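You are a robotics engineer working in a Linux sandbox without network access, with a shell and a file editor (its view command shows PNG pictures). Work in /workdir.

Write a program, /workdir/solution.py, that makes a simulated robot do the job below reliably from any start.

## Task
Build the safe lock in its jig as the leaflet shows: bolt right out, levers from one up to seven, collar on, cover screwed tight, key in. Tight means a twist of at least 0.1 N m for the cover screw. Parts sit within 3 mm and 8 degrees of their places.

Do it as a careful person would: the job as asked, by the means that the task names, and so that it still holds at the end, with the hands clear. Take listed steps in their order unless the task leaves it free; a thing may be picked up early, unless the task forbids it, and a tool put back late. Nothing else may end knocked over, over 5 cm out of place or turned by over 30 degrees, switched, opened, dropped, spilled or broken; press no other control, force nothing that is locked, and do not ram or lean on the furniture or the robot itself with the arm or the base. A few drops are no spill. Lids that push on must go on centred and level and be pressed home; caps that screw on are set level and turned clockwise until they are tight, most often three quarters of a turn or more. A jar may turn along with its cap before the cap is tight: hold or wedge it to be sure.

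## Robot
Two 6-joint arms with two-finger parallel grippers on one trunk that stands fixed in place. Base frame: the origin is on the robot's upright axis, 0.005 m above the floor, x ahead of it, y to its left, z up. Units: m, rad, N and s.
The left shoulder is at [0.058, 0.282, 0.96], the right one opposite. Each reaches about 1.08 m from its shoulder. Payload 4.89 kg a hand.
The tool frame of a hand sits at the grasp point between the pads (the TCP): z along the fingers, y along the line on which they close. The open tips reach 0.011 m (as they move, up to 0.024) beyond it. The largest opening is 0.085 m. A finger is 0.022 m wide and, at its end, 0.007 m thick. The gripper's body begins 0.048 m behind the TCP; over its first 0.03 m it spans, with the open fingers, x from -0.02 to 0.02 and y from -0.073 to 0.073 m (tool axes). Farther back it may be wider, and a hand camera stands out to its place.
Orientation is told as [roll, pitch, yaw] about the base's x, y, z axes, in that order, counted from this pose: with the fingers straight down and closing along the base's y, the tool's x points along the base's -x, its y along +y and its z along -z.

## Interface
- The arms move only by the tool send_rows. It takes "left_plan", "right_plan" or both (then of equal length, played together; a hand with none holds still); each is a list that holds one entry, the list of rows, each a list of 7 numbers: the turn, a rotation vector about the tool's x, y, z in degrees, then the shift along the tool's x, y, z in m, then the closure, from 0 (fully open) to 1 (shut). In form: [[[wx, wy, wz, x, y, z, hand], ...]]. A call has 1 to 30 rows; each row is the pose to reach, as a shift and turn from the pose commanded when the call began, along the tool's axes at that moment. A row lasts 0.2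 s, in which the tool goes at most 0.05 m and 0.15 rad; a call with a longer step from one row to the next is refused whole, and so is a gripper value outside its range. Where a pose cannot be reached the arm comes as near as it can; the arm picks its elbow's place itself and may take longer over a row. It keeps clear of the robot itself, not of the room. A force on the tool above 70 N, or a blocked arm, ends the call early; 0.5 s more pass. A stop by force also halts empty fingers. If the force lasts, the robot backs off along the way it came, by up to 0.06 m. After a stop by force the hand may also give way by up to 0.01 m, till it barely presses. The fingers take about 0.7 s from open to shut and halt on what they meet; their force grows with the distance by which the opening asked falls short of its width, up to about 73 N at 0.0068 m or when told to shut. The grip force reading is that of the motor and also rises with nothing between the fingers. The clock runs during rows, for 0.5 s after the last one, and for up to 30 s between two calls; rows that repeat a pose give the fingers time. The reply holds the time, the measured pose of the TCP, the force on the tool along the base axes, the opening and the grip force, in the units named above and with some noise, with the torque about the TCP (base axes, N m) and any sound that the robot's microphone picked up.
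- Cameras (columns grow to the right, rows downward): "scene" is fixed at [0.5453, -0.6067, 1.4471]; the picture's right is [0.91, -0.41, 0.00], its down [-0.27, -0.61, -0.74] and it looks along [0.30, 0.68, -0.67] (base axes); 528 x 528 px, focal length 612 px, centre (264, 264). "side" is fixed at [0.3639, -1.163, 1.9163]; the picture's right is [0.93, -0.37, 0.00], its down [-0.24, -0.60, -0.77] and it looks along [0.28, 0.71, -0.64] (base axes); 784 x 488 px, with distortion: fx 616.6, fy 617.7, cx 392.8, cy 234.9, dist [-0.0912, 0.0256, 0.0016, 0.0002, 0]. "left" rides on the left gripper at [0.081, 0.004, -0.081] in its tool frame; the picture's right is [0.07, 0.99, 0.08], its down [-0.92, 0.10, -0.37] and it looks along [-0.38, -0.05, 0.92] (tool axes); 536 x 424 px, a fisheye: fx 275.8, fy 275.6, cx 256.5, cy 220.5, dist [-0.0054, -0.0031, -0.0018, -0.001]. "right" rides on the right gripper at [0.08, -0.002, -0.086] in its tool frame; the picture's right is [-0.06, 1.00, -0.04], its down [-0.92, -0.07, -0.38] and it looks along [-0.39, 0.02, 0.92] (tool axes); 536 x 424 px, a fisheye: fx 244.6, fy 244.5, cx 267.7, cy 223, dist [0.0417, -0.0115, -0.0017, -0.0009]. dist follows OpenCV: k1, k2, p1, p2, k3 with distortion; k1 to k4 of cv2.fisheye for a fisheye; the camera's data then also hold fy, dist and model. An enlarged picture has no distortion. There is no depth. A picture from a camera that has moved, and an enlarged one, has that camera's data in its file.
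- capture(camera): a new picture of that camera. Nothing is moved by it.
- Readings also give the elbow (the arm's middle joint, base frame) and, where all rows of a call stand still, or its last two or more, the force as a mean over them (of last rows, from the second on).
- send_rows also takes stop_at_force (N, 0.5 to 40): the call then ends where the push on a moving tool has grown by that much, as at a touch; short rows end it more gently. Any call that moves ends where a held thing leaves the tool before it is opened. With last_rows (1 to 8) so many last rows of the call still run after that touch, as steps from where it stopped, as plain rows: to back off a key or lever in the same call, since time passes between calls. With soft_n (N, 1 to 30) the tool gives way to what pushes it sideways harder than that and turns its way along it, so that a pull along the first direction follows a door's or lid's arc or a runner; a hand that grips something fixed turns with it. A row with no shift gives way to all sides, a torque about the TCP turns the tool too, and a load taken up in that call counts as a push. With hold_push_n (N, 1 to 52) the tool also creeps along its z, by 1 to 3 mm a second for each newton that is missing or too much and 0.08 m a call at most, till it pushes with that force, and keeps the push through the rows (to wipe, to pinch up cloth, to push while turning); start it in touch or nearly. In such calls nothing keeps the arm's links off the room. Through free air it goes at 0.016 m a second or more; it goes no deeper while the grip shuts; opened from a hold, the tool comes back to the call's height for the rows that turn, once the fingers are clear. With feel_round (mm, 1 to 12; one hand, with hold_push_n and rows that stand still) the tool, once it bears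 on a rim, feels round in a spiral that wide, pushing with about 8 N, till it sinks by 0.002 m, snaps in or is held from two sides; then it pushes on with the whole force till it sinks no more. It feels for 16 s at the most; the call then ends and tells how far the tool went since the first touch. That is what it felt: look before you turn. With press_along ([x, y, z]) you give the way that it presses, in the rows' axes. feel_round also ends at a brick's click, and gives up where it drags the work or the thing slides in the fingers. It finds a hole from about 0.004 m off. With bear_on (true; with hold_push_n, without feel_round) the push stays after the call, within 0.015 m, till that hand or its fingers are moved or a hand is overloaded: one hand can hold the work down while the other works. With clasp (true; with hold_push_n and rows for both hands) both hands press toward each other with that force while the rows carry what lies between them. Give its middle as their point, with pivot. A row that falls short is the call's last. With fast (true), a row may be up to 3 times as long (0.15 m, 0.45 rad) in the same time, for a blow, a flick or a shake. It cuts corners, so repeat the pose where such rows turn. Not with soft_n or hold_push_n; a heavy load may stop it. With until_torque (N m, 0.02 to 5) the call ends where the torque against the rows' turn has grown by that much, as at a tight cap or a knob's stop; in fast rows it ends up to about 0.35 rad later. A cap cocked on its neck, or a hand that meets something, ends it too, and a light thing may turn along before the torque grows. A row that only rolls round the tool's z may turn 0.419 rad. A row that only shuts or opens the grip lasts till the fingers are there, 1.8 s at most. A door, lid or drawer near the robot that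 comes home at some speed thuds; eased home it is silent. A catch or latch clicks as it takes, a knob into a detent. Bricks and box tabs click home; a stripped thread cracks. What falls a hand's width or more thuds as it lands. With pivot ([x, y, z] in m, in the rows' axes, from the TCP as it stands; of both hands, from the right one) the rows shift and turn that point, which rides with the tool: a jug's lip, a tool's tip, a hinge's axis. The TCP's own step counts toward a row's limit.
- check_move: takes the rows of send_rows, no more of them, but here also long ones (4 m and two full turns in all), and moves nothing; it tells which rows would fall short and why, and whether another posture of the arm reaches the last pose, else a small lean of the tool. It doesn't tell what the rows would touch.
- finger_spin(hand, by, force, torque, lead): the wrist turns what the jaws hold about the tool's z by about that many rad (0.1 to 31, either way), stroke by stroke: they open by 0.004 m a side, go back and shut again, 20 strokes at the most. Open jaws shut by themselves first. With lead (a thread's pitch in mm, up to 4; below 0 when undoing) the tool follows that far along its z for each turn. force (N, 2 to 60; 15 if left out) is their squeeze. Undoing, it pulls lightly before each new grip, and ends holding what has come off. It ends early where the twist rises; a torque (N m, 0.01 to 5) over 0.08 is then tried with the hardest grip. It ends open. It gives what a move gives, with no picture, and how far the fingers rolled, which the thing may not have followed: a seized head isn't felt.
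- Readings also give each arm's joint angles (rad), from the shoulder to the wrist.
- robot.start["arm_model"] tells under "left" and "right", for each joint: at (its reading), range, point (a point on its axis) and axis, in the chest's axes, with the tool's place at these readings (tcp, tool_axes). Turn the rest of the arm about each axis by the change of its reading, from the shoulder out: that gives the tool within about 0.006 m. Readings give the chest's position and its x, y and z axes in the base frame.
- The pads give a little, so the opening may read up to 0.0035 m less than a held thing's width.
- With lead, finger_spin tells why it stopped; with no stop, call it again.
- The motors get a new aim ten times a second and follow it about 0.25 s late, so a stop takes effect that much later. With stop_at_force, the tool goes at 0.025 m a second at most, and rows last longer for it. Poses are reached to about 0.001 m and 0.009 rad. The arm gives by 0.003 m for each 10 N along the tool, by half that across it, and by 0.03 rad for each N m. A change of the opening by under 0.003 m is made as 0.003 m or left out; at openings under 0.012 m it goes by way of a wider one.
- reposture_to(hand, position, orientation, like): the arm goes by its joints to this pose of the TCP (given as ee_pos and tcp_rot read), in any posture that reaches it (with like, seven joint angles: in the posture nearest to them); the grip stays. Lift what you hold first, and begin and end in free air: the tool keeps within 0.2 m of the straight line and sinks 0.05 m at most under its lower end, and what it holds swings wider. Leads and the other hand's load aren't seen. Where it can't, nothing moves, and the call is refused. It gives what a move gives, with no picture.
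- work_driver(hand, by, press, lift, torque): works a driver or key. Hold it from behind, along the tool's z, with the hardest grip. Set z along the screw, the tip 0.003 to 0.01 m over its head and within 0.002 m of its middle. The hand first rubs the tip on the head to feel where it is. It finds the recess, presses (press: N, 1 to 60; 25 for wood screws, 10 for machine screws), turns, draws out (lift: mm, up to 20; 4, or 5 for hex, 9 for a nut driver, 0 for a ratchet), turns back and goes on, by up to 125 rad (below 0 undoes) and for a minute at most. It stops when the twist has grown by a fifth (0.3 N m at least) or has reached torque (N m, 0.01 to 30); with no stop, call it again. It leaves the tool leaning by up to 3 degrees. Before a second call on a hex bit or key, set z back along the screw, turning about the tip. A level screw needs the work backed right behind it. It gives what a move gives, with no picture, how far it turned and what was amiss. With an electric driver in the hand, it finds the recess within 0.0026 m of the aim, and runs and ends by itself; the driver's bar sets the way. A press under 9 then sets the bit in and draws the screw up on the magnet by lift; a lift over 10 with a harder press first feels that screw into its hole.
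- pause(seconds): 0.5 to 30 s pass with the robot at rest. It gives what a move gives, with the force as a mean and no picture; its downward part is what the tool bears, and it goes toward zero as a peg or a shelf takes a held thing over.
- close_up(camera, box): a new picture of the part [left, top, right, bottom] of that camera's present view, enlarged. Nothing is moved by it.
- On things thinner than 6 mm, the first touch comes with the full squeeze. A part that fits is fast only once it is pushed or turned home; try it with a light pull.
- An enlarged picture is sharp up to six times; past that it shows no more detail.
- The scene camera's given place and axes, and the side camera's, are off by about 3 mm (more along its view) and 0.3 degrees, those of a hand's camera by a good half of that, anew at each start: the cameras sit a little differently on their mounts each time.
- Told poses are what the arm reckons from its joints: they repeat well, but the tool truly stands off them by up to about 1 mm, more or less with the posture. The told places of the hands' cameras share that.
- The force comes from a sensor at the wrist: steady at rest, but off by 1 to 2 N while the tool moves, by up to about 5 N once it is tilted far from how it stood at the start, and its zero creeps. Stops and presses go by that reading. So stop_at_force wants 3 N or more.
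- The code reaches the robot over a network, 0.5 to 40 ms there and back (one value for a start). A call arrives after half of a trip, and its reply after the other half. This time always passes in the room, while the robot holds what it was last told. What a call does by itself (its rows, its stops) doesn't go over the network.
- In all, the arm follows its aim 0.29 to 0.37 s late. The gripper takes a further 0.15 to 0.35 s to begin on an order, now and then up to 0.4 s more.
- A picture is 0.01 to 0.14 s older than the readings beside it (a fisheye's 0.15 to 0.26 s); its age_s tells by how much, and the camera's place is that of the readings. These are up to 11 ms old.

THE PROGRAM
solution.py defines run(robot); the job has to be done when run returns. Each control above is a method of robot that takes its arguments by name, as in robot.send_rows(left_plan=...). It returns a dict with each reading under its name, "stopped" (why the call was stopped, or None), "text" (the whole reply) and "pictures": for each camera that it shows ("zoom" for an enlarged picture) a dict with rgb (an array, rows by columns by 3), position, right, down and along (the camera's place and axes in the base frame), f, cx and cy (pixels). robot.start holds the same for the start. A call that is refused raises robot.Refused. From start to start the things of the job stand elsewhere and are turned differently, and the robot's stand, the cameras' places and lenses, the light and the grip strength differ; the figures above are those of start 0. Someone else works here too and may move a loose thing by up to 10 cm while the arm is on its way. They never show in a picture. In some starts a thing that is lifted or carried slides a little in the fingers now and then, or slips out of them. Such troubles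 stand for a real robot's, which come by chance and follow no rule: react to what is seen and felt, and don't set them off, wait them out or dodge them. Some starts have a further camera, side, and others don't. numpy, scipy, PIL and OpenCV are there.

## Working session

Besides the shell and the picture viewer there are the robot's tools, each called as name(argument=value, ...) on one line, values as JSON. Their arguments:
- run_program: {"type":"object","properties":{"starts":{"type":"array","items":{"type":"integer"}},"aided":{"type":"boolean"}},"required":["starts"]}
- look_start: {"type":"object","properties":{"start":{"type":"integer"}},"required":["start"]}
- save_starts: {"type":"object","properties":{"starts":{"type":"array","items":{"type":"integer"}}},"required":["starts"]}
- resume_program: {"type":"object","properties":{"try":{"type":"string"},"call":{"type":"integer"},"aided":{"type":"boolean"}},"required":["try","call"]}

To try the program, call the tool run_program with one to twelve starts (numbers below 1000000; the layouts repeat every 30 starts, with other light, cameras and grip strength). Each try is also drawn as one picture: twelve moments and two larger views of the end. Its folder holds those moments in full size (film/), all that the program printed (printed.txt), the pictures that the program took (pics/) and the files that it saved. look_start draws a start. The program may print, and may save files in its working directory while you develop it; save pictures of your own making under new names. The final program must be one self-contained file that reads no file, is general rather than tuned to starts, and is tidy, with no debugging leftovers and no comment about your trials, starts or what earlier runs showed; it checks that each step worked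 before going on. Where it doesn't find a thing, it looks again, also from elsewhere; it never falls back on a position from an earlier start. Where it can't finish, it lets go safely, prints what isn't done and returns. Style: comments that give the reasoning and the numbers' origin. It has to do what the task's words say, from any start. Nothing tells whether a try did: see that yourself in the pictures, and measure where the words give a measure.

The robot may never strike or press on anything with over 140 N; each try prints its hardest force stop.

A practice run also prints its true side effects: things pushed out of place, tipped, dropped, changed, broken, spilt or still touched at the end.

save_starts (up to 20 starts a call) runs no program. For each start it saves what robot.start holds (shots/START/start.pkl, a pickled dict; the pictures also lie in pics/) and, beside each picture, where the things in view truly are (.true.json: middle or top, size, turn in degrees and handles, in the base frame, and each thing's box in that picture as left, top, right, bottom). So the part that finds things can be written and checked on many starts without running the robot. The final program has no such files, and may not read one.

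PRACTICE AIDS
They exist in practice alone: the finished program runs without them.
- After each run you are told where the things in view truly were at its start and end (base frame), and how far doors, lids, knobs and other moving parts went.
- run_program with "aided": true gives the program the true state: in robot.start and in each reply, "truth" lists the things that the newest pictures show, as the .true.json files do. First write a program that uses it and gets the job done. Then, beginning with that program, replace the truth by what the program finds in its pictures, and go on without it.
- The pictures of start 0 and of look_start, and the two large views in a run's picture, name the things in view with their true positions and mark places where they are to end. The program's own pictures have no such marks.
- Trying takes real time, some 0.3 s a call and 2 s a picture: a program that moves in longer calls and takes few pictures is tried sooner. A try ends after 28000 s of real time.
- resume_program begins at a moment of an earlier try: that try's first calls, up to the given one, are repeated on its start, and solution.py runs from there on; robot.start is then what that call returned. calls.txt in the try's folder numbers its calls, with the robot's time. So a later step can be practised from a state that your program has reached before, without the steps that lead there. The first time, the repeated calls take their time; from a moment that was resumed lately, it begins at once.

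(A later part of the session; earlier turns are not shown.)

```bash
cd /workdir && cat src/g_job.py
```

```text
# ---------------------------------------------------------------- things and grips

class Thing:
    """Something on the bench. For a part of the lock, in mm at scale 1:

    seat: its place in the case's frame; mouth: the height there at which it begins to go in;
    fits: the points of its own frame that have to meet their counterparts.
    """

    def __init__(self, name, shape, seat=(0, 0, 0), mouth=0.0, fits=((0, 0, 0),)):
        self.name = name
        self.kind = name.split()[0]
        self.shape = shape
        self.seat = shift(*np.multiply(seat, shape.unit))
        self.entry = (mouth - seat[2]) * shape.unit
        self.fits = np.multiply(fits, shape.unit)
        self.round = self.kind in ("collar", "screw")
        self.proud = 5.5 * MM * (self.kind == "screw")  # a screw stands this high until it is turned
        self.belly = None
        self.pose = None  # where it was last seen
        self.known = False  # whether it is believed to be there still
        self.astray = False  # whether it may lie anyhow and anywhere, as after a fall
        self.home = None  # where it was first taken from
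        self.in_hand = None  # its pose in the tool frame while it is held
        self.width = None  # between the pads, while it is held
        self.seated = False
        self.tight = False

    def middle(self, pose=None):
        return apply(self.pose if pose is None else pose, self.shape.points.mean(axis=0))

    def heights(self, pose=None):
        return apply(self.pose if pose is None else pose, self.shape.points)[:, 2]

    def surround(self, margin):
        """Points that enclose it with a margin, to aim a close-up at."""
        points = apply(self.pose, self.shape.points[::5])
        return np.concatenate([points + margin * axis for axis in np.r_[np.eye(3), -np.eye(3)]])


class Grip:
    """A way to take a part: the tool's pose in the part's frame, and the width between the pads.

    The pads close on `point`, and their lowest corner lies at that point's height; from there the hand
    may probe down for the surface that the part lies on. With twist or offset it comes down a little
    askew or aside, and the closing fingers move the part. The z of `axes` is the part's way up as it lies.
    A pinch serves only to move the part.
    """

    def __init__(self, point, yaw, width, gap, pitch=0.0, roll=0.0, twist=0.0, offset=0.0, cost=0.0,
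                 probe=0.0, axes=np.eye(4), pinch=False):
        self.point, self.yaw, self.width, self.pitch, self.roll = point, yaw, width, pitch, roll
        self.twist, self.offset, self.probe, self.axes, self.pinch = twist, offset, probe, axes, pinch
        self.opening = round(np.clip(width + 2 * (gap + abs(offset) + 0.011 * abs(twist)), 0.0125, WIDEST), 3)
        self.cost = cost + 3 * abs(pitch) + 20 * abs(roll) + 12 * abs(twist) + 0.25 * abs(offset) / MM

    def tool(self):
        corner = 0.007 * abs(np.sin(self.pitch)) + 0.004 * (1 - np.cos(self.pitch)) + 0.02 * abs(np.sin(self.roll))
        return (shift(*self.point) @ self.axes @ tool_pose((0, 0, corner), self.yaw) @ turn(y=self.pitch)
                @ turn(x=self.roll) @ shift(z=-tip_depth(self.width)))

    def approach(self, pose):
        askew = shift(*self.point) @ turn(z=self.twist) @ shift(*-self.point)
        return pose @ askew @ self.tool @ shift(y=self.offset)


def grips_for(part):
    """The ways to take a part that leave room for the fingers when it is put in."""
    unit = part.shape.unit
    pitches = np.array([0, 8, -8, 16, -16, 24, -24, 30, -30]) * DEG  # leaning extends the arm's reach
    twists = np.array([0, 5, -5, 10, -10]) * DEG  # for yaws at which the last joint meets its stop
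    if part.kind == "bolt":  # by the end of its head, which stays outside the case; the camera sees the slot
        return [Grip(np.array([96 * unit + 0.012, 0, 3 * MM]), 0.0, 26.9 * unit, gap * MM, pitch, 0, twist, cost=-gap / 4)
                for pitch in pitches for twist in twists for gap in (5, 2.5)]
    if part.kind == "cover":  # by the escutcheon, over the centre of mass
        return [Grip(np.array([0, 0, COVER * unit + 1.5 * MM]), yaw, 21 * unit, 5 * MM, pitch, 0, twist, cost=cost)
                for pitch in pitches for twist in twists for yaw, cost in ((90 * DEG, 0), (-90 * DEG, 4))]
    if part.kind == "key":  # by the faces of its bow; the camera sees the bit
        return [Grip(np.array([0, 0, 63 * unit]), yaw, 3.7 * unit, 6 * MM, pitch, 0, twist, cost=cost)
                for pitch in pitches for twist in twists for yaw, cost in ((90 * DEG, 0), (-90 * DEG, 4))]
    if part.kind == "driver":  # from as far behind as the bench allows, with the camera on top to see the tip
        return [Grip(apply(turn(z=roll), (-depth * MM, 0, 69 * unit)), np.pi, 33.5 * unit, gap * MM, pitch,
                     cost=8 * (1 - pitch) + 6 * abs(roll) - (depth + gap) / 4, axes=turn(z=roll) @ turn(y=90 * DEG))
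                for pitch, roll in itertools.product(np.array([60, 52, 44]) * DEG, np.arange(-18, 19, 3) * DEG)
                for depth in (11, 8) for gap in (5, 3)]
    if part.round:  # by the rim of the collar, or of a screw's head
        width, lows = (10.2, [(SCREW - HEAD - 2, 0)]) if part.kind == "screw" else (15.4, [(-2.5, 0), (1.2, 3)])
        return [Grip(np.array([0, 0, low * unit]), yaw, width * unit, 3.5 * MM, pitch, cost=shallow, probe=shallow * MM)
                for pitch in pitches for yaw in np.arange(0, 360, 15) * DEG for low, shallow in lows]
    grips = []  # a lever: by its edges, across the belly or beside the pivot hole
    for x, cost in ((30, 0), (37, 0.3), (44, 0.8), (6, 0.8), (0, 1.3)):
        belly = part.belly if x > 20 else 0
        for (low, shallow), gap, offset, pitch, roll in itertools.product(
                ((-3, 0), (1.2, 4)), (3, 1.6), (0, 2, -2, 4, -4), pitches, np.array([0, 5, -5, 10, -10]) * DEG):
            point = np.array([x * unit, -belly / 2 * unit, low * MM - 0.02 * abs(roll) * (1 + bool(shallow))])
            grips.append(Grip(point, np.pi, (2 * LEVER_SIDE + belly) * unit, gap * MM, pitch, roll, 0, offset * MM,
                              cost + 1.5 * shallow + (3 - gap) / 2, shallow * MM))
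    return grips


def pinches_for(part):
    """Further ways to lift a part as it lies. The other hand then takes it over, or it is laid down elsewhere."""
    unit = part.shape.unit
    up = part.pose[2, :3]
    x, y, z = np.eye(3)
    level = np.cross(up + 0.01 * x, z)  # across a round shank
    if part.kind == "lever":  # each site is a point, the line on which the pads close, and the width
        sites = [((0, 0, 1.2), y, 2 * LEVER_SIDE), ((61, 0, 1.2), y, 2 * LEVER_SIDE),
                 ((37, -part.belly / 2, 1.2), y, 2 * LEVER_SIDE + part.belly), ((24.9, 0, 1.2), x, 69.3)]
    else:
        sites = {"bolt": [((78, 0, 9.35), y, 26.9), ((78, 0, 9.35), z, 18.7), ((30, 0, 1.2), y, 27)],
                 "cover": [((0, -0.5, 1.2), y, 80.6)],
                 "collar": [((0, 0, 2.1), z, COLLAR)],
                 "screw": [((0, 0, 5 - 7 * norm(level)), level, 5.2)],
                 "driver": [((0, 0, 72) - 6 * up, level, 33.5)],
                 "key": [((0, 0, 40), level, 6.3)]}[part.kind]
    return [Grip(np.multiply(point, unit), yaw, width * unit, gap * MM, pitch * DEG, offset=offset * MM,
                 cost=9 - gap / 2, probe=4 * MM, axes=axes_of(line, up), pinch=True)
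            for point, line, width in sites if abs(direction(line) @ up) < 0.7
            for yaw, pitch, gap, offset in itertools.product((0, np.pi), (0, 12, -12, 24, -24), (3, 1.6), (0, 3, -3))]


# ---------------------------------------------------------------- the job

WORK_SPOT = np.array([0.83, -0.03, 0.74])  # only where to look first: ahead, at the height of a workbench
SEEN = 0.5  # the least support of a fit that counts as having seen the thing


class Bench:
    """What is known of the bench, and moving and looking around over it."""

    def __init__(self, robot):
        self.robot = robot
        self.left, self.right = Arm(robot, "left"), Arm(robot, "right")
        self.arm = None  # the arm at work; the other one waits aside
        self.scale = 1.0
        self.jig = Thing("jig", jig_shape(1.0))
        self.things = [self.jig]
        self.legend = {}

    @property
    def unit(self):
        return self.scale * MM

    @property
    def top(self):
        """The height of the bench."""
        return self.jig.pose[2, 3] + BENCH_Z * self.unit if self.jig.known else WORK_SPOT[2]

    def others(self, part=None):
        return [t for t in self.things if t.known and t is not part and t.in_hand is None]

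    def hiders(self, part, pose=None):
        """Whatever may be in front of a part, drawn a little low so that what it lies on hides none of it."""
        return [(t.shape, raised(t.pose, -1.5 * MM)) for t in self.things if t.known and t is not part
                and t.kind != "tray" and norm(t.middle() - part.middle(pose)) < 0.12]

    # -- moving

    def other(self, arm):
        return self.left if arm is self.right else self.right

    def use(self, arm):
        """Let this arm work, with the other one out of its way."""
        if arm is self.arm:
            return
        self.park(self.other(arm))
        self.arm = arm
        if arm.case is not None:
            self.jig.pose = arm.case
        elif self.jig.known:
            self.calibrate(measure_scale=False)

    def park(self, arm):
        self.travel(tool_pose((0.55, np.sign(arm.shoulder[1]) * 0.5, self.top + 0.25)), arm, rest=0)

    def travel(self, goal, arm=None, rest=2):
        """Up, across and down again, just over whatever stands near the way."""
        arm = arm or self.arm
        outline, radius = hand_shape(0.02).points, 0.09
        if arm.load:
            carried = apply(arm.load.in_hand, arm.load.shape.points)
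            outline, radius = np.r_[outline, carried], max(radius, norm(carried[:, :2], axis=1).max() + 0.025)
        level = self.top + (POST_TOP - BENCH_Z) * self.unit
        way = np.linspace(place_of(arm.aim), place_of(goal), 40)
        for thing in self.things:
            if thing.kind == "key" and thing.pose is None:  # by far the tallest thing
                level = self.top + 0.11
        for thing in self.others():
            if norm((way - thing.middle())[:, :2], axis=1).min() < radius + 0.02:
                level = max(level, thing.heights().max() + 0.012 * (thing.kind == "key"))

        def lack(pose):
            return max(0, level + 0.012 - apply(pose, outline)[:, 2].min())

        ends = [raised(pose, lack(pose)) for pose in (arm.aim, goal)]
        dip = max(lack(pose) for pose in arm.line(*ends))
        distance, angle = apart(arm.aim, goal)
        ends = [raised(pose, dip) for pose in ends if distance > 0.012 or angle > 0.15]
        if arm.move(*ends, goal, step=0.03 if arm.load else 0.045, rest=rest):
            raise Trouble("the arm met something on its way")

    def in_range(self, arm, pose, spare=0.008):
        """True if the arm reaches a pose, and the hand stays in front of the leaflet, 0.16 m behind the case."""
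        return arm.reaches(pose, spare) and not (self.jig.known and (inv(self.jig.pose) @ pose)[1, 3] > 0.13)

    def reachable(self, pose):
        """The pose, drawn toward the shoulder as far as the arm needs."""
        toward = direction((self.arm.shoulder - place_of(pose)) * (1, 1, 0))
        poses = (shift(*distance * toward) @ pose for distance in np.arange(0, 0.4, 0.005))
        return next((nearer for nearer in poses if self.in_range(self.arm, nearer, 0.012)), pose)

    def overlook(self, spot, half, enlarge=True, aside=(0, 0, 0)):
        """A picture of a square of the bench, from where the fingers hide none of it."""
        arm, height = self.arm, max(1.8 * half, 0.2)
        camera = np.array([spot[0] - 0.2 * height, spot[1], self.top + height]) + aside
        toward = direction((arm.shoulder - camera) * (1, 1, 0))
        for k in range(12):  # out of reach: stand back and lean
            pose = tool_pose(camera + 0.008 * k * toward, 0, 2 * DEG * k * np.array([-toward[1], toward[0]]))
            pose = pose @ shift(*-place_of(arm.mount))
            if self.in_range(arm, pose, 0.012):
                break
        self.travel(self.reachable(pose), rest=0)
        arm.grip(WIDEST)
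        corners = np.c_[spot[:2] + circle(0, 0, 2.2 * half), np.full(32, self.top)]
        return arm.look(corners if enlarge else None)

    # -- the jig, and with it the cameras' mounts, the kit's scale and the bench's height

    def find_jig(self):
        ahead, around = np.arange(-111, -68, 3) * DEG, np.arange(0, 360, 3) * DEG
        for step, yaws in (((0, 0), ahead), ((-0.05, -0.15), ahead), ((0, 0.15), around), ((-0.15, 0), around)):
            spot = WORK_SPOT[:2] + step
            view = self.overlook(spot - (0.05, 0), 0.18, enlarge=False)
            # In one picture a larger jig looks like a nearer one, so heights stand in for sizes.
            found = [search(self.jig.shape, shift(z=WORK_SPOT[2] + dz), view, spot, 0.24, yaws, 1, 1.6 * MM)[0]
                     for dz in np.arange(0.012, 0.07, 0.007)]
            guesses = [pose for _, pose in sorted(found, key=lambda f: -f[0])[:3]]
            pose, support = best_fit(self.jig.shape, guesses, view, spread_of(5, 8, 0.2, 3), reach=4 * MM)
            if support > SEEN:
                self.jig.pose, self.jig.known = pose, True
                return view
        raise Trouble("the jig was not found")

    def size_up_jig(self, first_view):
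        """A second picture from much nearer tells size from distance."""
        eye = place_of(first_view.pose)
        view = self.overlook(self.jig.middle(), 0.125)
        fits = []
        for scale in np.arange(0.93, 1.08, 0.01):
            guess = shift(*(scale - 1) * (place_of(self.jig.pose) - eye)) @ self.jig.pose
            pose, support = refine(jig_shape(scale), guess, view, spread_of(3, 4, 0.3, 1), 4 * MM)
            fits.append((support - 20 * apart(pose, guess)[0], scale, pose))
        _, self.scale, self.jig.pose = max(fits, key=lambda fit: fit[0])
        self.jig.shape = jig_shape(self.scale)

    def calibrate(self, measure_scale):
        """Find how the camera truly sits on this hand: the jig must look the same from all sides,
        and lie at the height at which the fingertips feel it."""
        arm, jig = self.arm, self.jig
        views, seen = [], []

        def look_from(pose):
            self.travel(self.reachable(pose))
            view = arm.look(jig.surround(0.004))
            guesses = [shift(*step) @ jig.pose for step in 3 * MM * np.r_[[(0, 0, 0)], np.eye(3), -np.eye(3)]]
            found, support = best_fit(jig.shape, guesses, view, spread_of(3, 3, 0.4, 0.5), 0.8,
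                                      reach=4 * MM, hiders=self.hiders(jig))
            if support > SEEN:
                views.append(view)
                seen.append(found)

        arm.opening = WIDEST
        side = np.sign(arm.shoulder[1])
        for place, yaw in (((0.0, 0.03 * side, 0.19), 0), ((-0.02, 0.02 * side, 0.085), 90 * side),
                           ((-0.02, 0, 0.085), -90 * side), ((-0.02, 0.05 * side, 0.06), 0)):
            look_from(tool_pose(place_of(jig.pose) + place, yaw * DEG))
        if len(views) < 3:
            raise Trouble("the jig could not be seen clearly")

        arm.opening = 0.013
        spot = apply(jig.pose, np.array([-60 * side, -68, PLATE_Z]) * self.unit)
        touch = self.reachable(raised(tool_pose(spot, yaw_of(jig.pose) + 90 * DEG), tip_depth(arm.opening)))
        self.travel(raised(touch, 0.009))
        if not arm.touch_down(raised(touch, -0.01)):
            raise Trouble("the jig was not felt where it was seen")
        rim = arm.pose[2, 3] - tip_depth(arm.width) - PLATE_Z * self.unit
        arm.move(raised(arm.aim, 0.05))

        # Unknowns: the mount's error (6), the case's x, y and yaw, and the scale's error.
        level = shift(*jig.pose[:2, 3], rim) @ turn(z=yaw_of(jig.pose))
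        spread = np.array([2 * MM] * 3 + [0.004] * 3 + [0.01, 0.01, 0.05, 0.02 if measure_scale else 1e-5])
        corners = np.c_[oblong(-60, 60, -70, 40), np.zeros(4)] * self.unit

        def case_of(x):
            return level @ shift(x[6], x[7]) @ turn(z=x[8])

        def misfit(unknowns):
            x = unknowns * spread
            misses = [apply(view.told @ nudge(x), (1 + x[9]) * apply(inv(view.pose) @ found, corners))
                      - apply(case_of(x), (1 + x[9]) * corners) for view, found in zip(views, seen)]
            return np.r_[np.ravel(misses) / (0.4 * MM), unknowns]

        x = least_squares(misfit, np.zeros(10), loss="soft_l1").x * spread
        arm.mount_error, arm.case = nudge(x), case_of(x)
        self.legend[arm] = [read_mark(views[-1], seen[-1] @ shift(*np.array([*dot, PLATE_Z]) * self.unit), 8.6 * self.unit)
                            for dot in DOTS]
        if measure_scale:
            self.scale *= 1 + x[9]
            jig.shape = jig_shape(self.scale)
        jig.pose = arm.case
```

```bash
cd /workdir && cat src/h_finder.py
```

```text
# ---------------------------------------------------------------- finding the parts

# The ways in which a part can come to rest, as rotation vectors in degrees.
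LIES = {"lever": ((0, 0), (180, 0)), "cover": ((0, 0), (180, 0)), "bolt": ((0, 0), (90, 0), (-90, 0), (180, 0)),
        "collar": ((0, 0), (90, 0)), "screw": ((78, 0), (180, 0), (0, 0)), "key": ((0, 90), (0, -90)),
        "driver": ((0, -83),), "block": ((0, 0),)}


class Finder(Bench):
    """Finding the lock's parts."""

    def survey(self):
        self.use(self.right)
        self.size_up_jig(self.find_jig())
        self.calibrate(measure_scale=True)
        self.list_parts()
        # The kit is laid out on both sides of the jig.
        self.find([self.block, self.cover, self.bolt], apply(self.jig.pose, (0.25, -0.07, 0)), 0.18)
        self.find([self.key, *self.screws], self.block.middle(), 0.1)
        self.find([*self.levers, self.collar], apply(self.jig.pose, (-0.24, -0.03, 0)), 0.145)
        self.tray.pose = shift(*self.collar.pose[:2, 3], self.top) @ turn(z=yaw_of(self.jig.pose))
        self.tray.known = True

    def list_parts(self):
        scale = self.scale
        self.tray, self.block = Thing("tray", tray_shape()), Thing("block", block_shape(scale))
        self.bolt = Thing("bolt", bolt_shape(scale), (*POST, FLOOR_Z), POST_TOP, ((0, 0, 0), (93, 0, 0)))
        stack = FLOOR_Z + TAIL + LEVER * np.arange(8)
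        self.levers = [Thing(f"lever {k + 1}", lever_shape(scale), (*POST, stack[k]), POST_TOP, ((0, 0, 0), (30, 0, 0)))
                       for k in range(7)]
        self.collar = Thing("collar", collar_shape(scale), (*POST, stack[7]), POST_TOP)
        self.cover = Thing("cover", cover_shape(scale), (0, 0, 0), POST_TOP, ((*POST, 0), (*DOWEL, 0)))
        self.screws = [Thing(f"screw {k + 1}", screw_shape(scale), (*hole, COVER + HEAD - SCREW), COVER)
                       for k, hole in enumerate(SCREW_HOLES)]
        self.key = Thing("key", key_shape(scale), (*KEYHOLE, FLOOR_Z), ESCUTCHEON, ((0, 0, 0), (0, -11, 0)))
        self.parts = [self.bolt, *self.levers, self.collar, self.cover, *self.screws, self.key]
        self.driver = Thing("driver", driver_shape(scale))
        self.things += [self.tray, self.block, self.driver, *self.parts]

    def find(self, things, spot, half):
        """Look for things around a spot, then from beside it, then all over the bench."""
        looks = [(spot, half), (spot + (0.03, 0.03, 0), max(half, 0.14))]
        looks += [(spot + (x, y, 0), 0.1) for x, y in ((0.07, -0.07), (-0.07, -0.07), (-0.07, 0.07), (0.07, 0.07))]
        bench = [apply(self.jig.pose, (x, y, 0)) for x in np.arange(-0.45, 0.5, 0.18) for y in (-0.18, 0.02)]
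        looks += [(place, 0.12) for place in sorted(bench, key=lambda place: norm(place - spot))]
        for count, (spot, half) in enumerate(looks):
            side = apply(inv(self.jig.pose), spot)[0]
            if abs(side) > 0.12:
                self.use(self.right if side > 0 else self.left)
            view = self.overlook(spot, half)
            for thing in things:
                if not thing.known:
                    thing.astray |= count > 1 and thing is not self.block
                    (self.spot_astray if thing.astray else self.spot)(thing, view, spot, 1.15 * half)
            if all(thing.known for thing in things):
                return
        raise Trouble("not found: " + ", ".join(thing.name for thing in things if not thing.known))

    def likely_poses(self, thing, lie, height, view, spot, half):
        """Scored guesses for a thing that is turned by `lie` (a rotation vector, degrees) and rests at a height (mm)."""
        key = thing.kind, lie, height
        if key not in view.memo:
            lying = turn(*np.multiply(lie, DEG))
            lying = raised(lying, self.top + height * self.unit - thing.heights(lying).min())
            if thing is self.block:  # screwed down in line with the jig
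                yaws = yaw_of(self.jig.pose) + np.arange(-12, 13) * DEG
            else:
                yaws = [0.0] if thing.round and not any(lie) else np.arange(0, 360, 10 if thing.round else 3) * DEG
            cell = {"lever": 0.8, "key": 0.8, "collar": 0.6, "screw": 0.5}.get(thing.kind, 1.3) * MM
            count = 12 if thing.kind == "lever" or thing.round else 3
            view.memo[key] = search(thing.shape, lying, view, spot, half, yaws, count, cell)
        return [(score, pose) for score, pose in view.memo[key] if score > 0.2 and self.is_vacant(thing, pose)]

    def socket_poses(self, thing):
        """The poses in which the key or a screw may stand in the block."""
        foot, yaws = {"key": (6.3, (0, 180, 90, 270)), "screw": (19.2, (0,))}.get(thing.kind, (0, ()))
        poses = [self.block.pose @ shift(*np.array([end * x, y, foot]) * self.unit) @ turn(z=yaw * DEG)
                 for end in (1, -1) for x, y in SOCKETS for yaw in yaws]
        return [pose for pose in poses if self.is_vacant(thing, pose)]

    def is_vacant(self, thing, pose):
        """False if a like thing is known to be there. Levers may lie on each other; their marks tell them apart."""
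        return (thing.kind == "lever" and thing.astray) or not any(
            t.kind == thing.kind and norm((t.middle() - thing.middle(pose))[:2]) < 0.012 for t in self.others())

    def spot(self, thing, view, spot, half):
        """Look for a thing as it is laid out: take the best guess that is clearly seen and is the right lever."""
        guesses = self.socket_poses(thing)
        if not guesses:
            height = RAIL if thing.kind in ("lever", "collar") else 0
            guesses = [pose for _, pose in self.likely_poses(thing, LIES[thing.kind][0], height, view, spot, half)]
        spread = spread_of(3, 0.7, {"lever": 6, "key": 2, "driver": 3}.get(thing.kind, 0.3), 4)
        best = SEEN
        for guess in guesses:
            pose, support = refine(thing.shape, guess, view, spread, hiders=self.hiders(thing, guess))
            if support > best and self.bears_its_mark(thing, view, pose):
                thing.pose, best = pose, support + 0.06  # a later guess has to be clearly better
        if best > SEEN:
            self.take_note(thing, view)

    def spot_astray(self, thing, view, spot, half):
        """Look for a thing on any face, level or leaning, at any height. A second picture from aside tells which."""
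        def judged(guess, *views):
            pose, support = refine(thing.shape, guess, views[0], spread_of(3, 6, 12, 5), 3 * MM,
                                   self.hiders(thing, guess), more_views=views[1:])
            possible = thing.heights(pose).min() > self.top - 6 * MM / len(views) and self.is_vacant(thing, pose)
            if not possible or not any(self.bears_its_mark(thing, v, pose) for v in views):
                return 0.0, pose
            return support * min(1, 0.5 + np.mean([self.share_shown(thing, pose, v) for v in views])), pose

        def ranked(fits):
            return sorted(fits, key=lambda fit: -fit[0])

        scored = []
        for lie in LIES[thing.kind]:
            for height in (0, 10, 20, 30, 42):
                scored += self.likely_poses(thing, lie, height, view, spot, half)
            for lean in ((35, 0), (-35, 0), (0, 30), (0, -30)):
                leaning = rotvec_of(turn(*np.multiply(lean, DEG)) @ turn(*np.multiply(lie, DEG))) / DEG
                scored += self.likely_poses(thing, tuple(leaning), 8, view, spot, half)
        # The known levers are the best matches of all, and must not crowd out the one that is missing.
        known = [t.middle() for t in self.others() if t.kind == thing.kind and not t.seated]
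        fresh = [pose for _, pose in ranked(scored) if not known or norm(
            view.pixels(known) - view.pixels(thing.middle(pose)), axis=1).min() > 0.03 * view.lens["f"]]
        guesses = [*fresh[:40], *self.socket_poses(thing), raised(self.jig.pose @ thing.seat, thing.proud)]
        leads = [pose for support, pose in ranked(judged(guess, view) for guess in guesses) if support > 0.8 * SEEN]
        for aside in ((0, 0.07, 0), (0, -0.07, 0), (-0.07, 0, 0)):
            if not leads:
                return
            place = thing.middle(leads[0])
            sight = direction(place - place_of(view.pose))
            second = self.overlook(place, 0.075, aside=np.multiply(aside, 1 if sight[1] > 0 else (1, -1, 1)))
            near = [pose for pose in leads if norm(np.cross(thing.middle(pose) - place, sight)) < 0.03]
            support, pose = ranked(judged(shift(*depth * MM * sight) @ lead, second, view)
                                   for lead in near[:6] for depth in (0, 6, -6, 12, -12))[0]
            support, pose = ranked([(support, pose), judged(pose, second, view)])[0]
            dbg('astray', thing.name, len(leads), len(near), 'sup %.2f' % support, pstr(pose))
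            if support > SEEN:
                thing.pose = pose
                self.take_note(thing, second)
                return
            if aside[1] < 0:  # seen from both sides: go on to another place
                leads = [pose for pose in leads if not any(pose is other for other in near)]

    def share_shown(self, thing, pose, view):
        whole = thing.shape.edges_from(apply(inv(pose), place_of(view.pose)))[0]
        return view.shows(apply(pose, whole), self.hiders(thing, pose)).sum() / max(len(whole), 1)

    def take_note(self, thing, view):
        thing.known = True
        if thing.kind == "lever" and thing.belly is None:
            thing.belly = measure_belly(view, thing.pose, self.scale)
            thing.shape = lever_shape(self.scale, thing.belly)

    def bears_its_mark(self, thing, view, pose):
        """A lever's number and colour must be more like its own in the jig's legend than like any other.

        Its back has no number. The right number differs by up to about 0.15, a blank by about 1.
        """
        if thing.kind != "lever":
            return True
        face_up = pose[2, 2] > 0
        face = pose @ shift(x=14.6 * self.unit) @ (shift(z=LEVER * self.unit) if face_up else turn(x=np.pi))
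        mismatches = [mark_mismatch(read_mark(view, face, 12 * self.unit), known) for known in self.legend[self.arm]]
        if not face_up:
            return min(mismatches) > 0.45
        return min(mismatches) < 0.45 and self.levers[int(np.argmin(mismatches))] is thing
```

```bash
cd /workdir && cat src/i_fitter.py
```

```text
# ---------------------------------------------------------------- taking the parts and putting them in

SQUEEZE = 4 * MM  # asked under a part's width: about 35 N
LET_GO = 3.2 * MM  # asked over a part's width: the least change of the opening that the gripper makes
TIP_GAP = 0.8 * MM  # kept between the fingertips and what lies under them
DETOUR = 15  # the cost of laying a part down and taking it anew; a millimetre of lacking room costs 3


def bottom_of(tool, opening):
    """The height of the hand's lowest point."""
    return apply(tool, hand_shape(round(opening, 3)).points)[:, 2].min()


def room_between(hand_a, hand_b, b_in_a):
    """The room between two hands (m). Their rear parts are less well known, and count as larger."""
    return min((a.distance(apply(pose, b.points)) - 0.2 * np.maximum(0, -0.02 - b.points[:, 2])).min()
               for a, b, pose in ((hand_a, hand_b, b_in_a), (hand_b, hand_a, inv(b_in_a))))


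class Planner(Finder):
    """Choosing grips."""

    def crowding(self, tool, opening, part, things):
        """The cost of the hand having less than 1.5 mm of room, summed over the bench and the things."""
        hand = hand_shape(round(opening, 3))
        points = apply(tool, hand.points)
        rooms = [points[:, 2].min() - self.top]
        for thing in things:
            if thing is not part and (thing is self.tray or norm(thing.middle() - place_of(tool)) < 0.2):
                rooms.append(min(thing.shape.distance(apply(inv(thing.pose), points)).min(),
                                 hand.distance(apply(inv(tool) @ thing.pose, thing.shape.points[::4])).min()))
        return sum(3 * max(0, 1.5 - room / MM) + 20 * np.clip(-room / MM - 0.3, 0, 1) for room in rooms)

    def stop_height(self, part, seat, in_hand, width):
        """How far over its seat a part is when the fingertips are as low as they may go."""
        floor = seat[2, 3] + (part.entry if part.kind == "screw" else 0)
        return floor + TIP_GAP - bottom_of(seat @ inv(in_hand), width)

    def best_seat(self, arm, part, in_hand, width, spare=0.01):
        """The cost of putting in a part held like this, and its seat in the case's frame (None: out of reach)."""
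        options = []
        for yaw in np.arange(0, 360, 15) * DEG if part.round else [0]:
            seat = part.seat @ turn(z=yaw)
            tool = self.jig.pose @ seat @ inv(in_hand)
            if arm.reaches(tool, spare) and arm.reaches(raised(tool, part.entry + 0.02), spare):
                options.append((0.2 * abs(arm.posture(tool)[1]) * part.round, seat, tool))
        best = np.inf, None
        for cost, seat, tool in sorted(options, key=first_of):
            if cost >= best[0]:
                break
            height = max(0, self.stop_height(part, self.jig.pose @ seat, in_hand, width))
            cost += self.crowding(raised(tool, height), width + LET_GO, part, [self.jig])
            best = min(best, (cost, seat), key=first_of)
        return best

    def plan_return(self, arm, in_hand):
        """The cost of laying the driver back, held like this, and the tool's pose for it (None: out of reach).

        It may end a little turned, and may be let go with the handle raised or not quite on its flat side.
        """
        driver = self.driver
        home = driver.pose if driver.home is None else driver.home
        middle = shift(*driver.middle(home))
        ways = itertools.product((0, 0.22, -0.22), (0, -0.15, -0.3), np.arange(0, 360, 6) * DEG)
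        best = np.inf, None
        for cost, yaw, dip, roll in sorted((8 * abs(a) + 12 * abs(b) + 5 * abs(np.sin(c)), a, b, c) for a, b, c in ways):
            tool = middle @ turn(z=yaw) @ inv(middle) @ home @ turn(y=dip) @ turn(z=roll) @ inv(in_hand)
            if cost < best[0] and tool[2, 2] < -0.5 and arm.reaches(tool) and arm.reaches(raised(tool, 0.06)):
                best = min(best, (cost + self.crowding(tool, 0.037, driver, self.others(driver)), tool), key=first_of)
        return best

    def plan_stroke(self, arm, in_hand, screw):
        """The tool's pose with the driver's tip 4 mm over a screw, and how far it can swing (0: out of reach).

        A stroke is 10 degrees over a half or a quarter turn, so that the cross finds the recess again at its start.
        """
        spot = apply(screw.pose, (0, 0, SCREW * self.unit + 4 * MM))
        ahead = spot - arm.shoulder
        held = turn(z=np.arctan2(ahead[1], ahead[0]) - yaw_of(inv(in_hand) @ DOWN)) @ inv(in_hand)
        for yaw, angle in np.array([(95, 190), (65, 100), (50, 100)]) * DEG:
            hover = shift(*spot) @ turn(z=yaw) @ held
            if all(arm.reaches(pose, 0.005) for pose in arm.arc(hover, spot, angle)):
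                return hover, angle
        return None, 0.0

    def takeovers(self, arm, part):
        """The grips with which an arm could take a part from the other hand and put it in, the best first."""
        grips = [grip for grip in grips_for(part) if not (grip.roll or grip.twist or grip.offset or grip.probe)]
        options = [(grip.cost + min(DETOUR, self.best_seat(arm, part, inv(grip.tool), grip.width)[0]), grip)
                   for grip in grips]
        return sorted(options, key=first_of)

    def plan_handover(self, giver, held, width, takeovers):
        """The cost, the other hand's grip and the part's pose for passing on a part (held: the tool in its frame).

        The hands meet in a V, each from its own side, low over the bench in front of the jig. The V stays
        under 156 degrees, as a hand that points straight sideways puts two of its wrist's axes in line.
        """
        hand = hand_shape(round(width + 8 * MM, 3))
        spot = shift(apply(self.jig.pose, (0, -0.16, 0))[0], 0, self.top + 0.13)
        for cost, grip in takeovers:
            a, b = held[:3, 2], grip.tool[:3, 2]
            if np.cos(156 * DEG) < a @ b < np.cos(80 * DEG):
                pose = spot @ inv(shift(*grip.point) @ axes_of((b - a) * giver.shoulder[1], -a - b))
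                if (giver.reaches(pose @ held, 0.04) and self.other(giver).reaches(pose @ grip.tool, 0.04)
                        and room_between(hand, hand_shape(grip.opening), inv(held) @ grip.tool) > 1.2 * MM):
                    return cost, grip, pose
        return np.inf, None, None

    def choose_grip(self, part, tried):
        """The arm and the grip that have reach and room both where the part lies and where it goes."""
        if part.kind == "collar" and part.pose[2, 2] < 0:  # its two faces are alike
            part.pose = part.pose @ shift(z=COLLAR * self.unit) @ turn(x=np.pi)
        if part.kind == "driver":  # any side of it will do as the upper one
            axis = part.pose[:3, 2]
            part.pose = shift(*place_of(part.pose)) @ axes_of(np.cross(axis, (0, 0, 1)), axis)
        nearer = self.right if apply(inv(self.jig.pose), part.middle())[0] > 0 else self.left
        grips = grips_for(part) + (pinches_for(part) if part.astray else [])
        across = 8 if part.kind == "driver" else 2  # the cost of reaching over to the other arm's side
        options = [(grip.cost + across * (arm is not nearer) + (arm is not self.arm), arm, grip)
                   for arm in (self.left, self.right) for grip in grips]
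        takeovers = functools.cache(self.takeovers)
        best = np.inf, None, None
        for cost, arm, grip in sorted(options, key=first_of):
            if cost >= best[0]:
                break
            tool = grip.approach(part.pose)
            if tool[2, 2] > -0.55 or not (self.in_range(arm, tool) and arm.reaches(raised(tool, 0.06))):
                continue
            for distance, angle in (apart(other, tool) for other in tried):
                cost += 3 * (distance < 1.5 * MM and angle < 0.05) + 2 * (distance < 8 * MM and angle < 0.6)
            cost += self.crowding(tool, grip.opening, part, self.others(part))
            if cost >= best[0]:
                continue
            if part.kind == "driver":
                unfit = grip.pinch or not all(self.plan_stroke(arm, inv(grip.tool), screw)[1] for screw in self.screws)
                cost += DETOUR * unfit + min(2 * DETOUR, self.plan_return(arm, inv(grip.tool))[0])
            elif grip.pinch:
                onward = self.plan_handover(arm, grip.tool, grip.width, takeovers(self.other(arm), part))[0]
                cost += min(DETOUR + 5, onward)
            else:
                cost += min(DETOUR, self.best_seat(arm, part, inv(grip.tool), grip.width)[0])
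            if cost < best[0]:
                best = cost, arm, grip
        if best[1] is None:
            raise Trouble(f"the {part.name} is out of reach")
        dbg('grip', part.name, best[1].side, 'cost %.1f' % best[0], {k: np.round(v * (1e3 if k == 'point' else 1), 3) for k, v in vars(best[2]).items() if k not in ('tool', 'axes') and np.any(v)})
        return best[1:]


class Fitter(Planner):
    """Taking the parts and putting them into the case."""

    def persist(self, part, step, is_done, tries):
        """Repeat a step with a part in hand, finding and taking the part anew whenever it gets away."""
        tried = []
        for _ in range(tries):
            try:
                if part.in_hand is not None:
                    step(part)
                elif part.known:
                    self.pick(part, tried)
                else:
                    part.astray = True
                    self.find([part], part.middle(), 0.1)
                    part.seated = self.lies_in(part, self.jig.pose @ part.seat)
            except Slipped:
                dbg('NOTE slipped', part.name)
                self.unload(self.arm)
                part.known = False
            if is_done():
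                return True
        return False

    def fit(self, part):
        if not self.persist(part, self.lay_back if part is self.driver else self.put_in, lambda: part.seated, 30):
            raise Trouble(f"the {part.name} would not go in its place")

    # -- taking

    def look_closely(self, part):
        """Measure a part anew from just above it: it may have been moved meanwhile. True if it is there."""
        view = self.arm.look(part.surround(0.012))
        tilt = {"lever": 3, "key": 1.5}.get(part.kind, 0.3)
        pose, support = best_fit(part.shape, [part.pose], view, spread_of(2, 0.3, tilt, 3), hiders=self.hiders(part))
        part.known = support > SEEN and self.bears_its_mark(part, view, pose)
        if part.known:
            part.pose = pose
        return part.known

    def pick(self, part, tried):
        """Try once to take a part. A hand holds it afterwards only by a grip that it can work with."""
        arm, grip = self.choose_grip(part, tried)
        self.use(arm)
        planned = grip.approach(part.pose)
        lift = part.heights().max() - bottom_of(planned, grip.opening) + 0.008
        arm.opening = grip.opening
        self.travel(raised(planned, lift + 0.012))
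        if not self.look_closely(part) or np.any(np.greater(apart(planned, grip.approach(part.pose)), (3 * MM, 0.08))):
            return
        tool = grip.approach(part.pose)
        tried.append(tool)
        part.astray |= len(tried) > 2  # from now on any grip will do
        arm.move(raised(tool, lift), step=0.01)
        if grip.probe:
            # Closing fingers reach out. The arm gives by about a millimetre under a few newtons; it rises by the rest.
            rise = tip_depth(grip.width) - tip_depth(grip.opening) - MM
            if arm.touch_down(raised(tool, -grip.probe)) and rise > 0:
                arm.move(raised(arm.aim, rise))
        elif arm.feel(tool, step=2.5 * MM):
            dbg('touched at', (arm.pose - tool)[2, 3] / MM, arm.force)
            arm.move(raised(arm.aim, 0.7 * MM))
        if (arm.pose - tool)[2, 3] > 4.2 * MM - grip.probe / 2 or not self.close_on(arm, part, grip):
            dbg('NOTE no hold', (arm.pose - tool)[2, 3] / MM)
            return
        low = arm.aim
        arm.move(raised(low, 0.026), step=0.008)
        if not self.look_at_load(part):
            arm.touch_down(low)
            self.let_go(arm)
            part.known = False
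            return
        if grip.pinch and part.kind == "driver":
            self.lay_back(part)
        elif grip.pinch and not self.hand_over(part):
            self.set_down(part)

    def close_on(self, arm, part, grip):
        """Shut the fingers on a part. If the width tells that they missed it, open them again."""
        arm.grip(max(0.0, grip.width - {"bolt": 2, "cover": 2, "driver": 3}.get(part.kind, 1) * SQUEEZE))
        dbg('gripped', part.name, 'width %.1f of %.1f' % (arm.width / MM, grip.width / MM), arm.reply[arm.side + '_grip_force'], arm.force)
        if arm.is_empty() or not -4 * MM < arm.width - grip.width < 2 * MM:
            arm.grip(grip.opening)
            return False
        # The pads centre the part and turn it in line with them; along them it stays where it was.
        miss = place_of(inv(grip.approach(part.pose)) @ arm.pose)
        part.in_hand, part.width = shift(-miss[0], 0, -miss[2]) @ inv(grip.tool), grip.width
        arm.load, part.seated = part, False
        if part.home is None:
            part.home = part.pose
        return True

    def look_at_load(self, part, doubtful=False):
        """Measure how a part sits in the fingers. False if it is not seen there.

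        One picture hardly tells a slide along the fingers from one across them. So the former is
        only allowed for when the part is not seen as expected, or has just missed its seat.
        """
        arm = self.arm
        part.pose = arm.pose @ part.in_hand
        view = arm.look(part.surround(0.016))
        options = dict(hiders=self.hiders(part), axes=arm.pose)
        firm = np.array([1.5 * MM, 0.5 * MM, 0.2 * MM, 0.01, 0.02, 0.02])
        loose = firm * (2, 1, 10, 3, 6, 2)
        pose, support = best_fit(part.shape, [part.pose], view, loose if doubtful else firm, **options)
        if support < SEEN + 0.06:
            pads = arm.pose @ shift(z=tip_depth(part.width) - 4 * MM)
            guesses = [pads @ shift(x * MM, 0, z * MM) @ turn(y=swivel * DEG) @ inv(pads) @ part.pose
                       for swivel in (0, 10, -10, 22, -22) for z in (0, 4) for x in (0, 4, -4)]
            pose, support = best_fit(part.shape, guesses, view, loose, 0.7, **options)
        dbg('in hand', part.name, place_of(inv(arm.pose) @ pose - part.in_hand) / MM, rotvec_of(inv(arm.pose) @ pose @ inv(part.in_hand)) / DEG, 'w %.1f' % (arm.width / MM))
        if support > SEEN:
            part.pose, part.in_hand = pose, inv(arm.pose) @ pose
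        return support > SEEN

    def unload(self, arm):
        part, arm.load = arm.load, None
        if part:
            part.pose, part.in_hand = arm.pose @ part.in_hand, None

    def let_go(self, arm):
        opening = np.clip(arm.load.width + LET_GO, 0.0125, WIDEST)
        self.unload(arm)
        arm.grip(opening)

    def hand_over(self, part):
        """Pass a part to the other hand, which takes it the right way up. False if it stays where it is."""
        giver, taker = self.arm, self.other(self.arm)
        _, grip, meeting = self.plan_handover(giver, inv(part.in_hand), part.width, self.takeovers(taker, part))
        if grip is None:
            return False
        dbg('NOTE handover', part.name, grip.point / MM, grip.pitch / DEG, grip.yaw / DEG)
        self.travel(meeting @ inv(part.in_hand))
        if not self.look_at_load(part):
            return False
        taker.opening = grip.opening
        clear = tip_depth(grip.opening) - apply(inv(grip.tool), part.shape.points)[:, 2].min() + 0.012
        self.travel(part.pose @ grip.tool @ shift(z=-clear - 0.08), taker, rest=0)
        taker.move(part.pose @ grip.tool @ shift(z=-clear), step=0.02, rest=2)
        pose, support = best_fit(part.shape, [part.pose], taker.look(part.surround(0.012)), spread_of(1.2, 1.2, 2, 2),
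                                 hiders=[(hand_shape(giver.width), giver.pose)])
        if support > SEEN:
            part.pose = pose
        taken = not taker.feel(part.pose @ grip.tool, step=2.5 * MM) and self.close_on(taker, part, grip)
        idle = giver if taken else taker
        idle.load = None
        idle.grip(np.clip(idle.width + 6 * MM * taken, 0.0125, WIDEST))
        idle.move(idle.aim @ shift(z=-0.08), step=0.012)
        self.arm = idle
        self.use(self.other(idle))
        return taken

    def set_down(self, part):
        """Lay a held part on the free bench in front of the jig, turned as nearly as can be as it is to go in."""
        arm = self.arm
        pose = arm.aim @ part.in_hand
        # Level it. A part on its side is leant only as far as the hand can lean, and tips over by itself.
        face = pose[:3, 2] * (1 if pose[2, 2] > -0.5 else -1)
        angle = 0 if part.kind in ("key", "screw") else min(np.arccos(np.clip(face[2], -1, 1)), 40 * DEG)
        pose = turn(*angle * direction(np.cross(face, (0, 0, 1)))) @ shift(*-part.middle(pose)) @ pose
        pose = raised(pose, self.top - min(part.heights(pose).min(), bottom_of(pose @ inv(part.in_hand), part.width)))
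        taken = np.concatenate([apply(t.pose, t.shape.points[::5]) for t in self.others(part)])[:, :2]
        options = []
        for x, y, yaw in itertools.product(np.arange(-0.2, 0.21, 0.04), (-0.16, -0.2), np.arange(0, 360, 20) * DEG):
            spot = apply(self.jig.pose, (x, y, 0))[:2]
            laid = shift(*spot) @ turn(z=yaw) @ pose
            if arm.reaches(laid @ inv(part.in_hand), 0.03):
                lack = max(0, 0.09 - norm(taken - spot, axis=1).min())
                options.append((100 * lack + abs(x) + abs(wrap(yaw_of(laid) - yaw_of(self.jig.pose))), laid))
        dbg('NOTE set down', part.name)
        self.lay_at(min(options, key=first_of)[1] @ inv(part.in_hand))
        part.known = False

    def lay_at(self, tool):
        self.travel(raised(tool, 0.03), rest=0)
        self.arm.touch_down(raised(tool, -0.004))
        self.let_go(self.arm)
        self.arm.move(raised(self.arm.aim, 0.04), step=0.008, rest=2)

    def lay_back(self, driver):
        """Lay the driver where it was taken from, and look whether it has stayed there."""
        tool = self.plan_return(self.arm, driver.in_hand)[1]
        if tool is None:
            self.set_down(driver)
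        else:
            self.lay_at(tool)
            driver.seated = self.look_closely(driver) and self.lies_in(driver, driver.home)

    # -- putting in

    def look_at_case(self):
        """The case as the arm reckons it in this posture, which is up to a millimetre off any other."""
        view = self.arm.look(self.jig.surround(0.0))
        pose, support = best_fit(self.jig.shape, [self.jig.pose], view, spread_of(1, 0.5, 0.15, 0.2),
                                 hiders=self.hiders(self.jig))
        return pose if support > SEEN else self.jig.pose

    def put_in(self, part):
        """Bring a held part over its seat, lower it and let it go. Where it will not go in, lay it down."""
        arm = self.arm
        for count, aside in enumerate(((0, 0), (0, 0), (1, 0), (-1, 0), (0, 1), (0, -1))):
            cost, place = self.best_seat(arm, part, part.in_hand, part.width, spare=0.002)
            if cost > 2 * DETOUR:
                break
            hover = part.entry + 4 * MM
            self.travel(raised(self.jig.pose @ place, hover) @ inv(part.in_hand))
            if not self.look_at_load(part, doubtful=count > 0):
                break
            seat = self.look_at_case() @ place
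            tool = seat @ shift(*np.multiply(aside, MM)) @ inv(part.in_hand)
            arm.align(raised(tool, hover), apply(part.in_hand, part.fits))
            dbg('aligned', (apply(inv(seat) @ arm.pose @ part.in_hand, part.fits) - part.fits)[:, :2].ravel() / MM)
            lowest = max(-3 * MM, self.stop_height(part, seat, part.in_hand, part.width))
            arm.touch_down(raised(tool, lowest))
            height = (arm.pose - tool)[2, 3]
            dbg('lowered to %.1f of %.1f' % (height / MM, lowest / MM), arm.force)
            if height < max(lowest + 2 * MM, part.proud + part.entry / 3):  # well in: it slides home by itself
                self.let_go(arm)
                arm.move(raised(arm.aim, hover - height + 0.012), step=0.008, rest=1)
                self.check_seat(part, seat)
                return
            dbg('NOTE missed seat', part.name, height / MM)
            arm.move(raised(tool, hover), step=0.008)
        self.set_down(part)

    def check_seat(self, part, seat):
        """Look whether a part lies in its seat."""
        part.pose = raised(seat, part.proud)
        view = self.arm.look(part.surround(0.012))
        part.pose, support = best_fit(part.shape, [part.pose], view, spread_of(1, 1, 1, 2), hiders=self.hiders(part))
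        part.known = part.seated = (support > SEEN and self.bears_its_mark(part, view, part.pose)
                                    and self.lies_in(part, seat))
        dbg('SEATED?' if part.seated else 'NOTE unseated', part.name, place_of(inv(seat) @ part.pose) / MM, rotvec_of(inv(seat) @ part.pose) / DEG)

    def lies_in(self, part, seat):
        """True if a part is within the 3 mm and 8 degrees asked for, less a margin for the measuring."""
        if part is self.driver:  # it may be 5 cm and 30 degrees off
            return part.home is not None and (norm(part.middle() - part.middle(part.home)) < 0.03
                                              and tilt_of(inv(part.home) @ part.pose) < 22 * DEG)
        off = inv(raised(seat, part.proud)) @ part.pose
        misses = apply(off, part.fits) - part.fits
        angle = tilt_of(off) if part.round else norm(rotvec_of(off))
        return (norm(misses[:, :2], axis=1).max() < 2.3 * MM and abs(misses[:, 2]).max() < 2.6 * MM + part.proud / 4
                and angle < (12 if part.proud else 6) * DEG)
```

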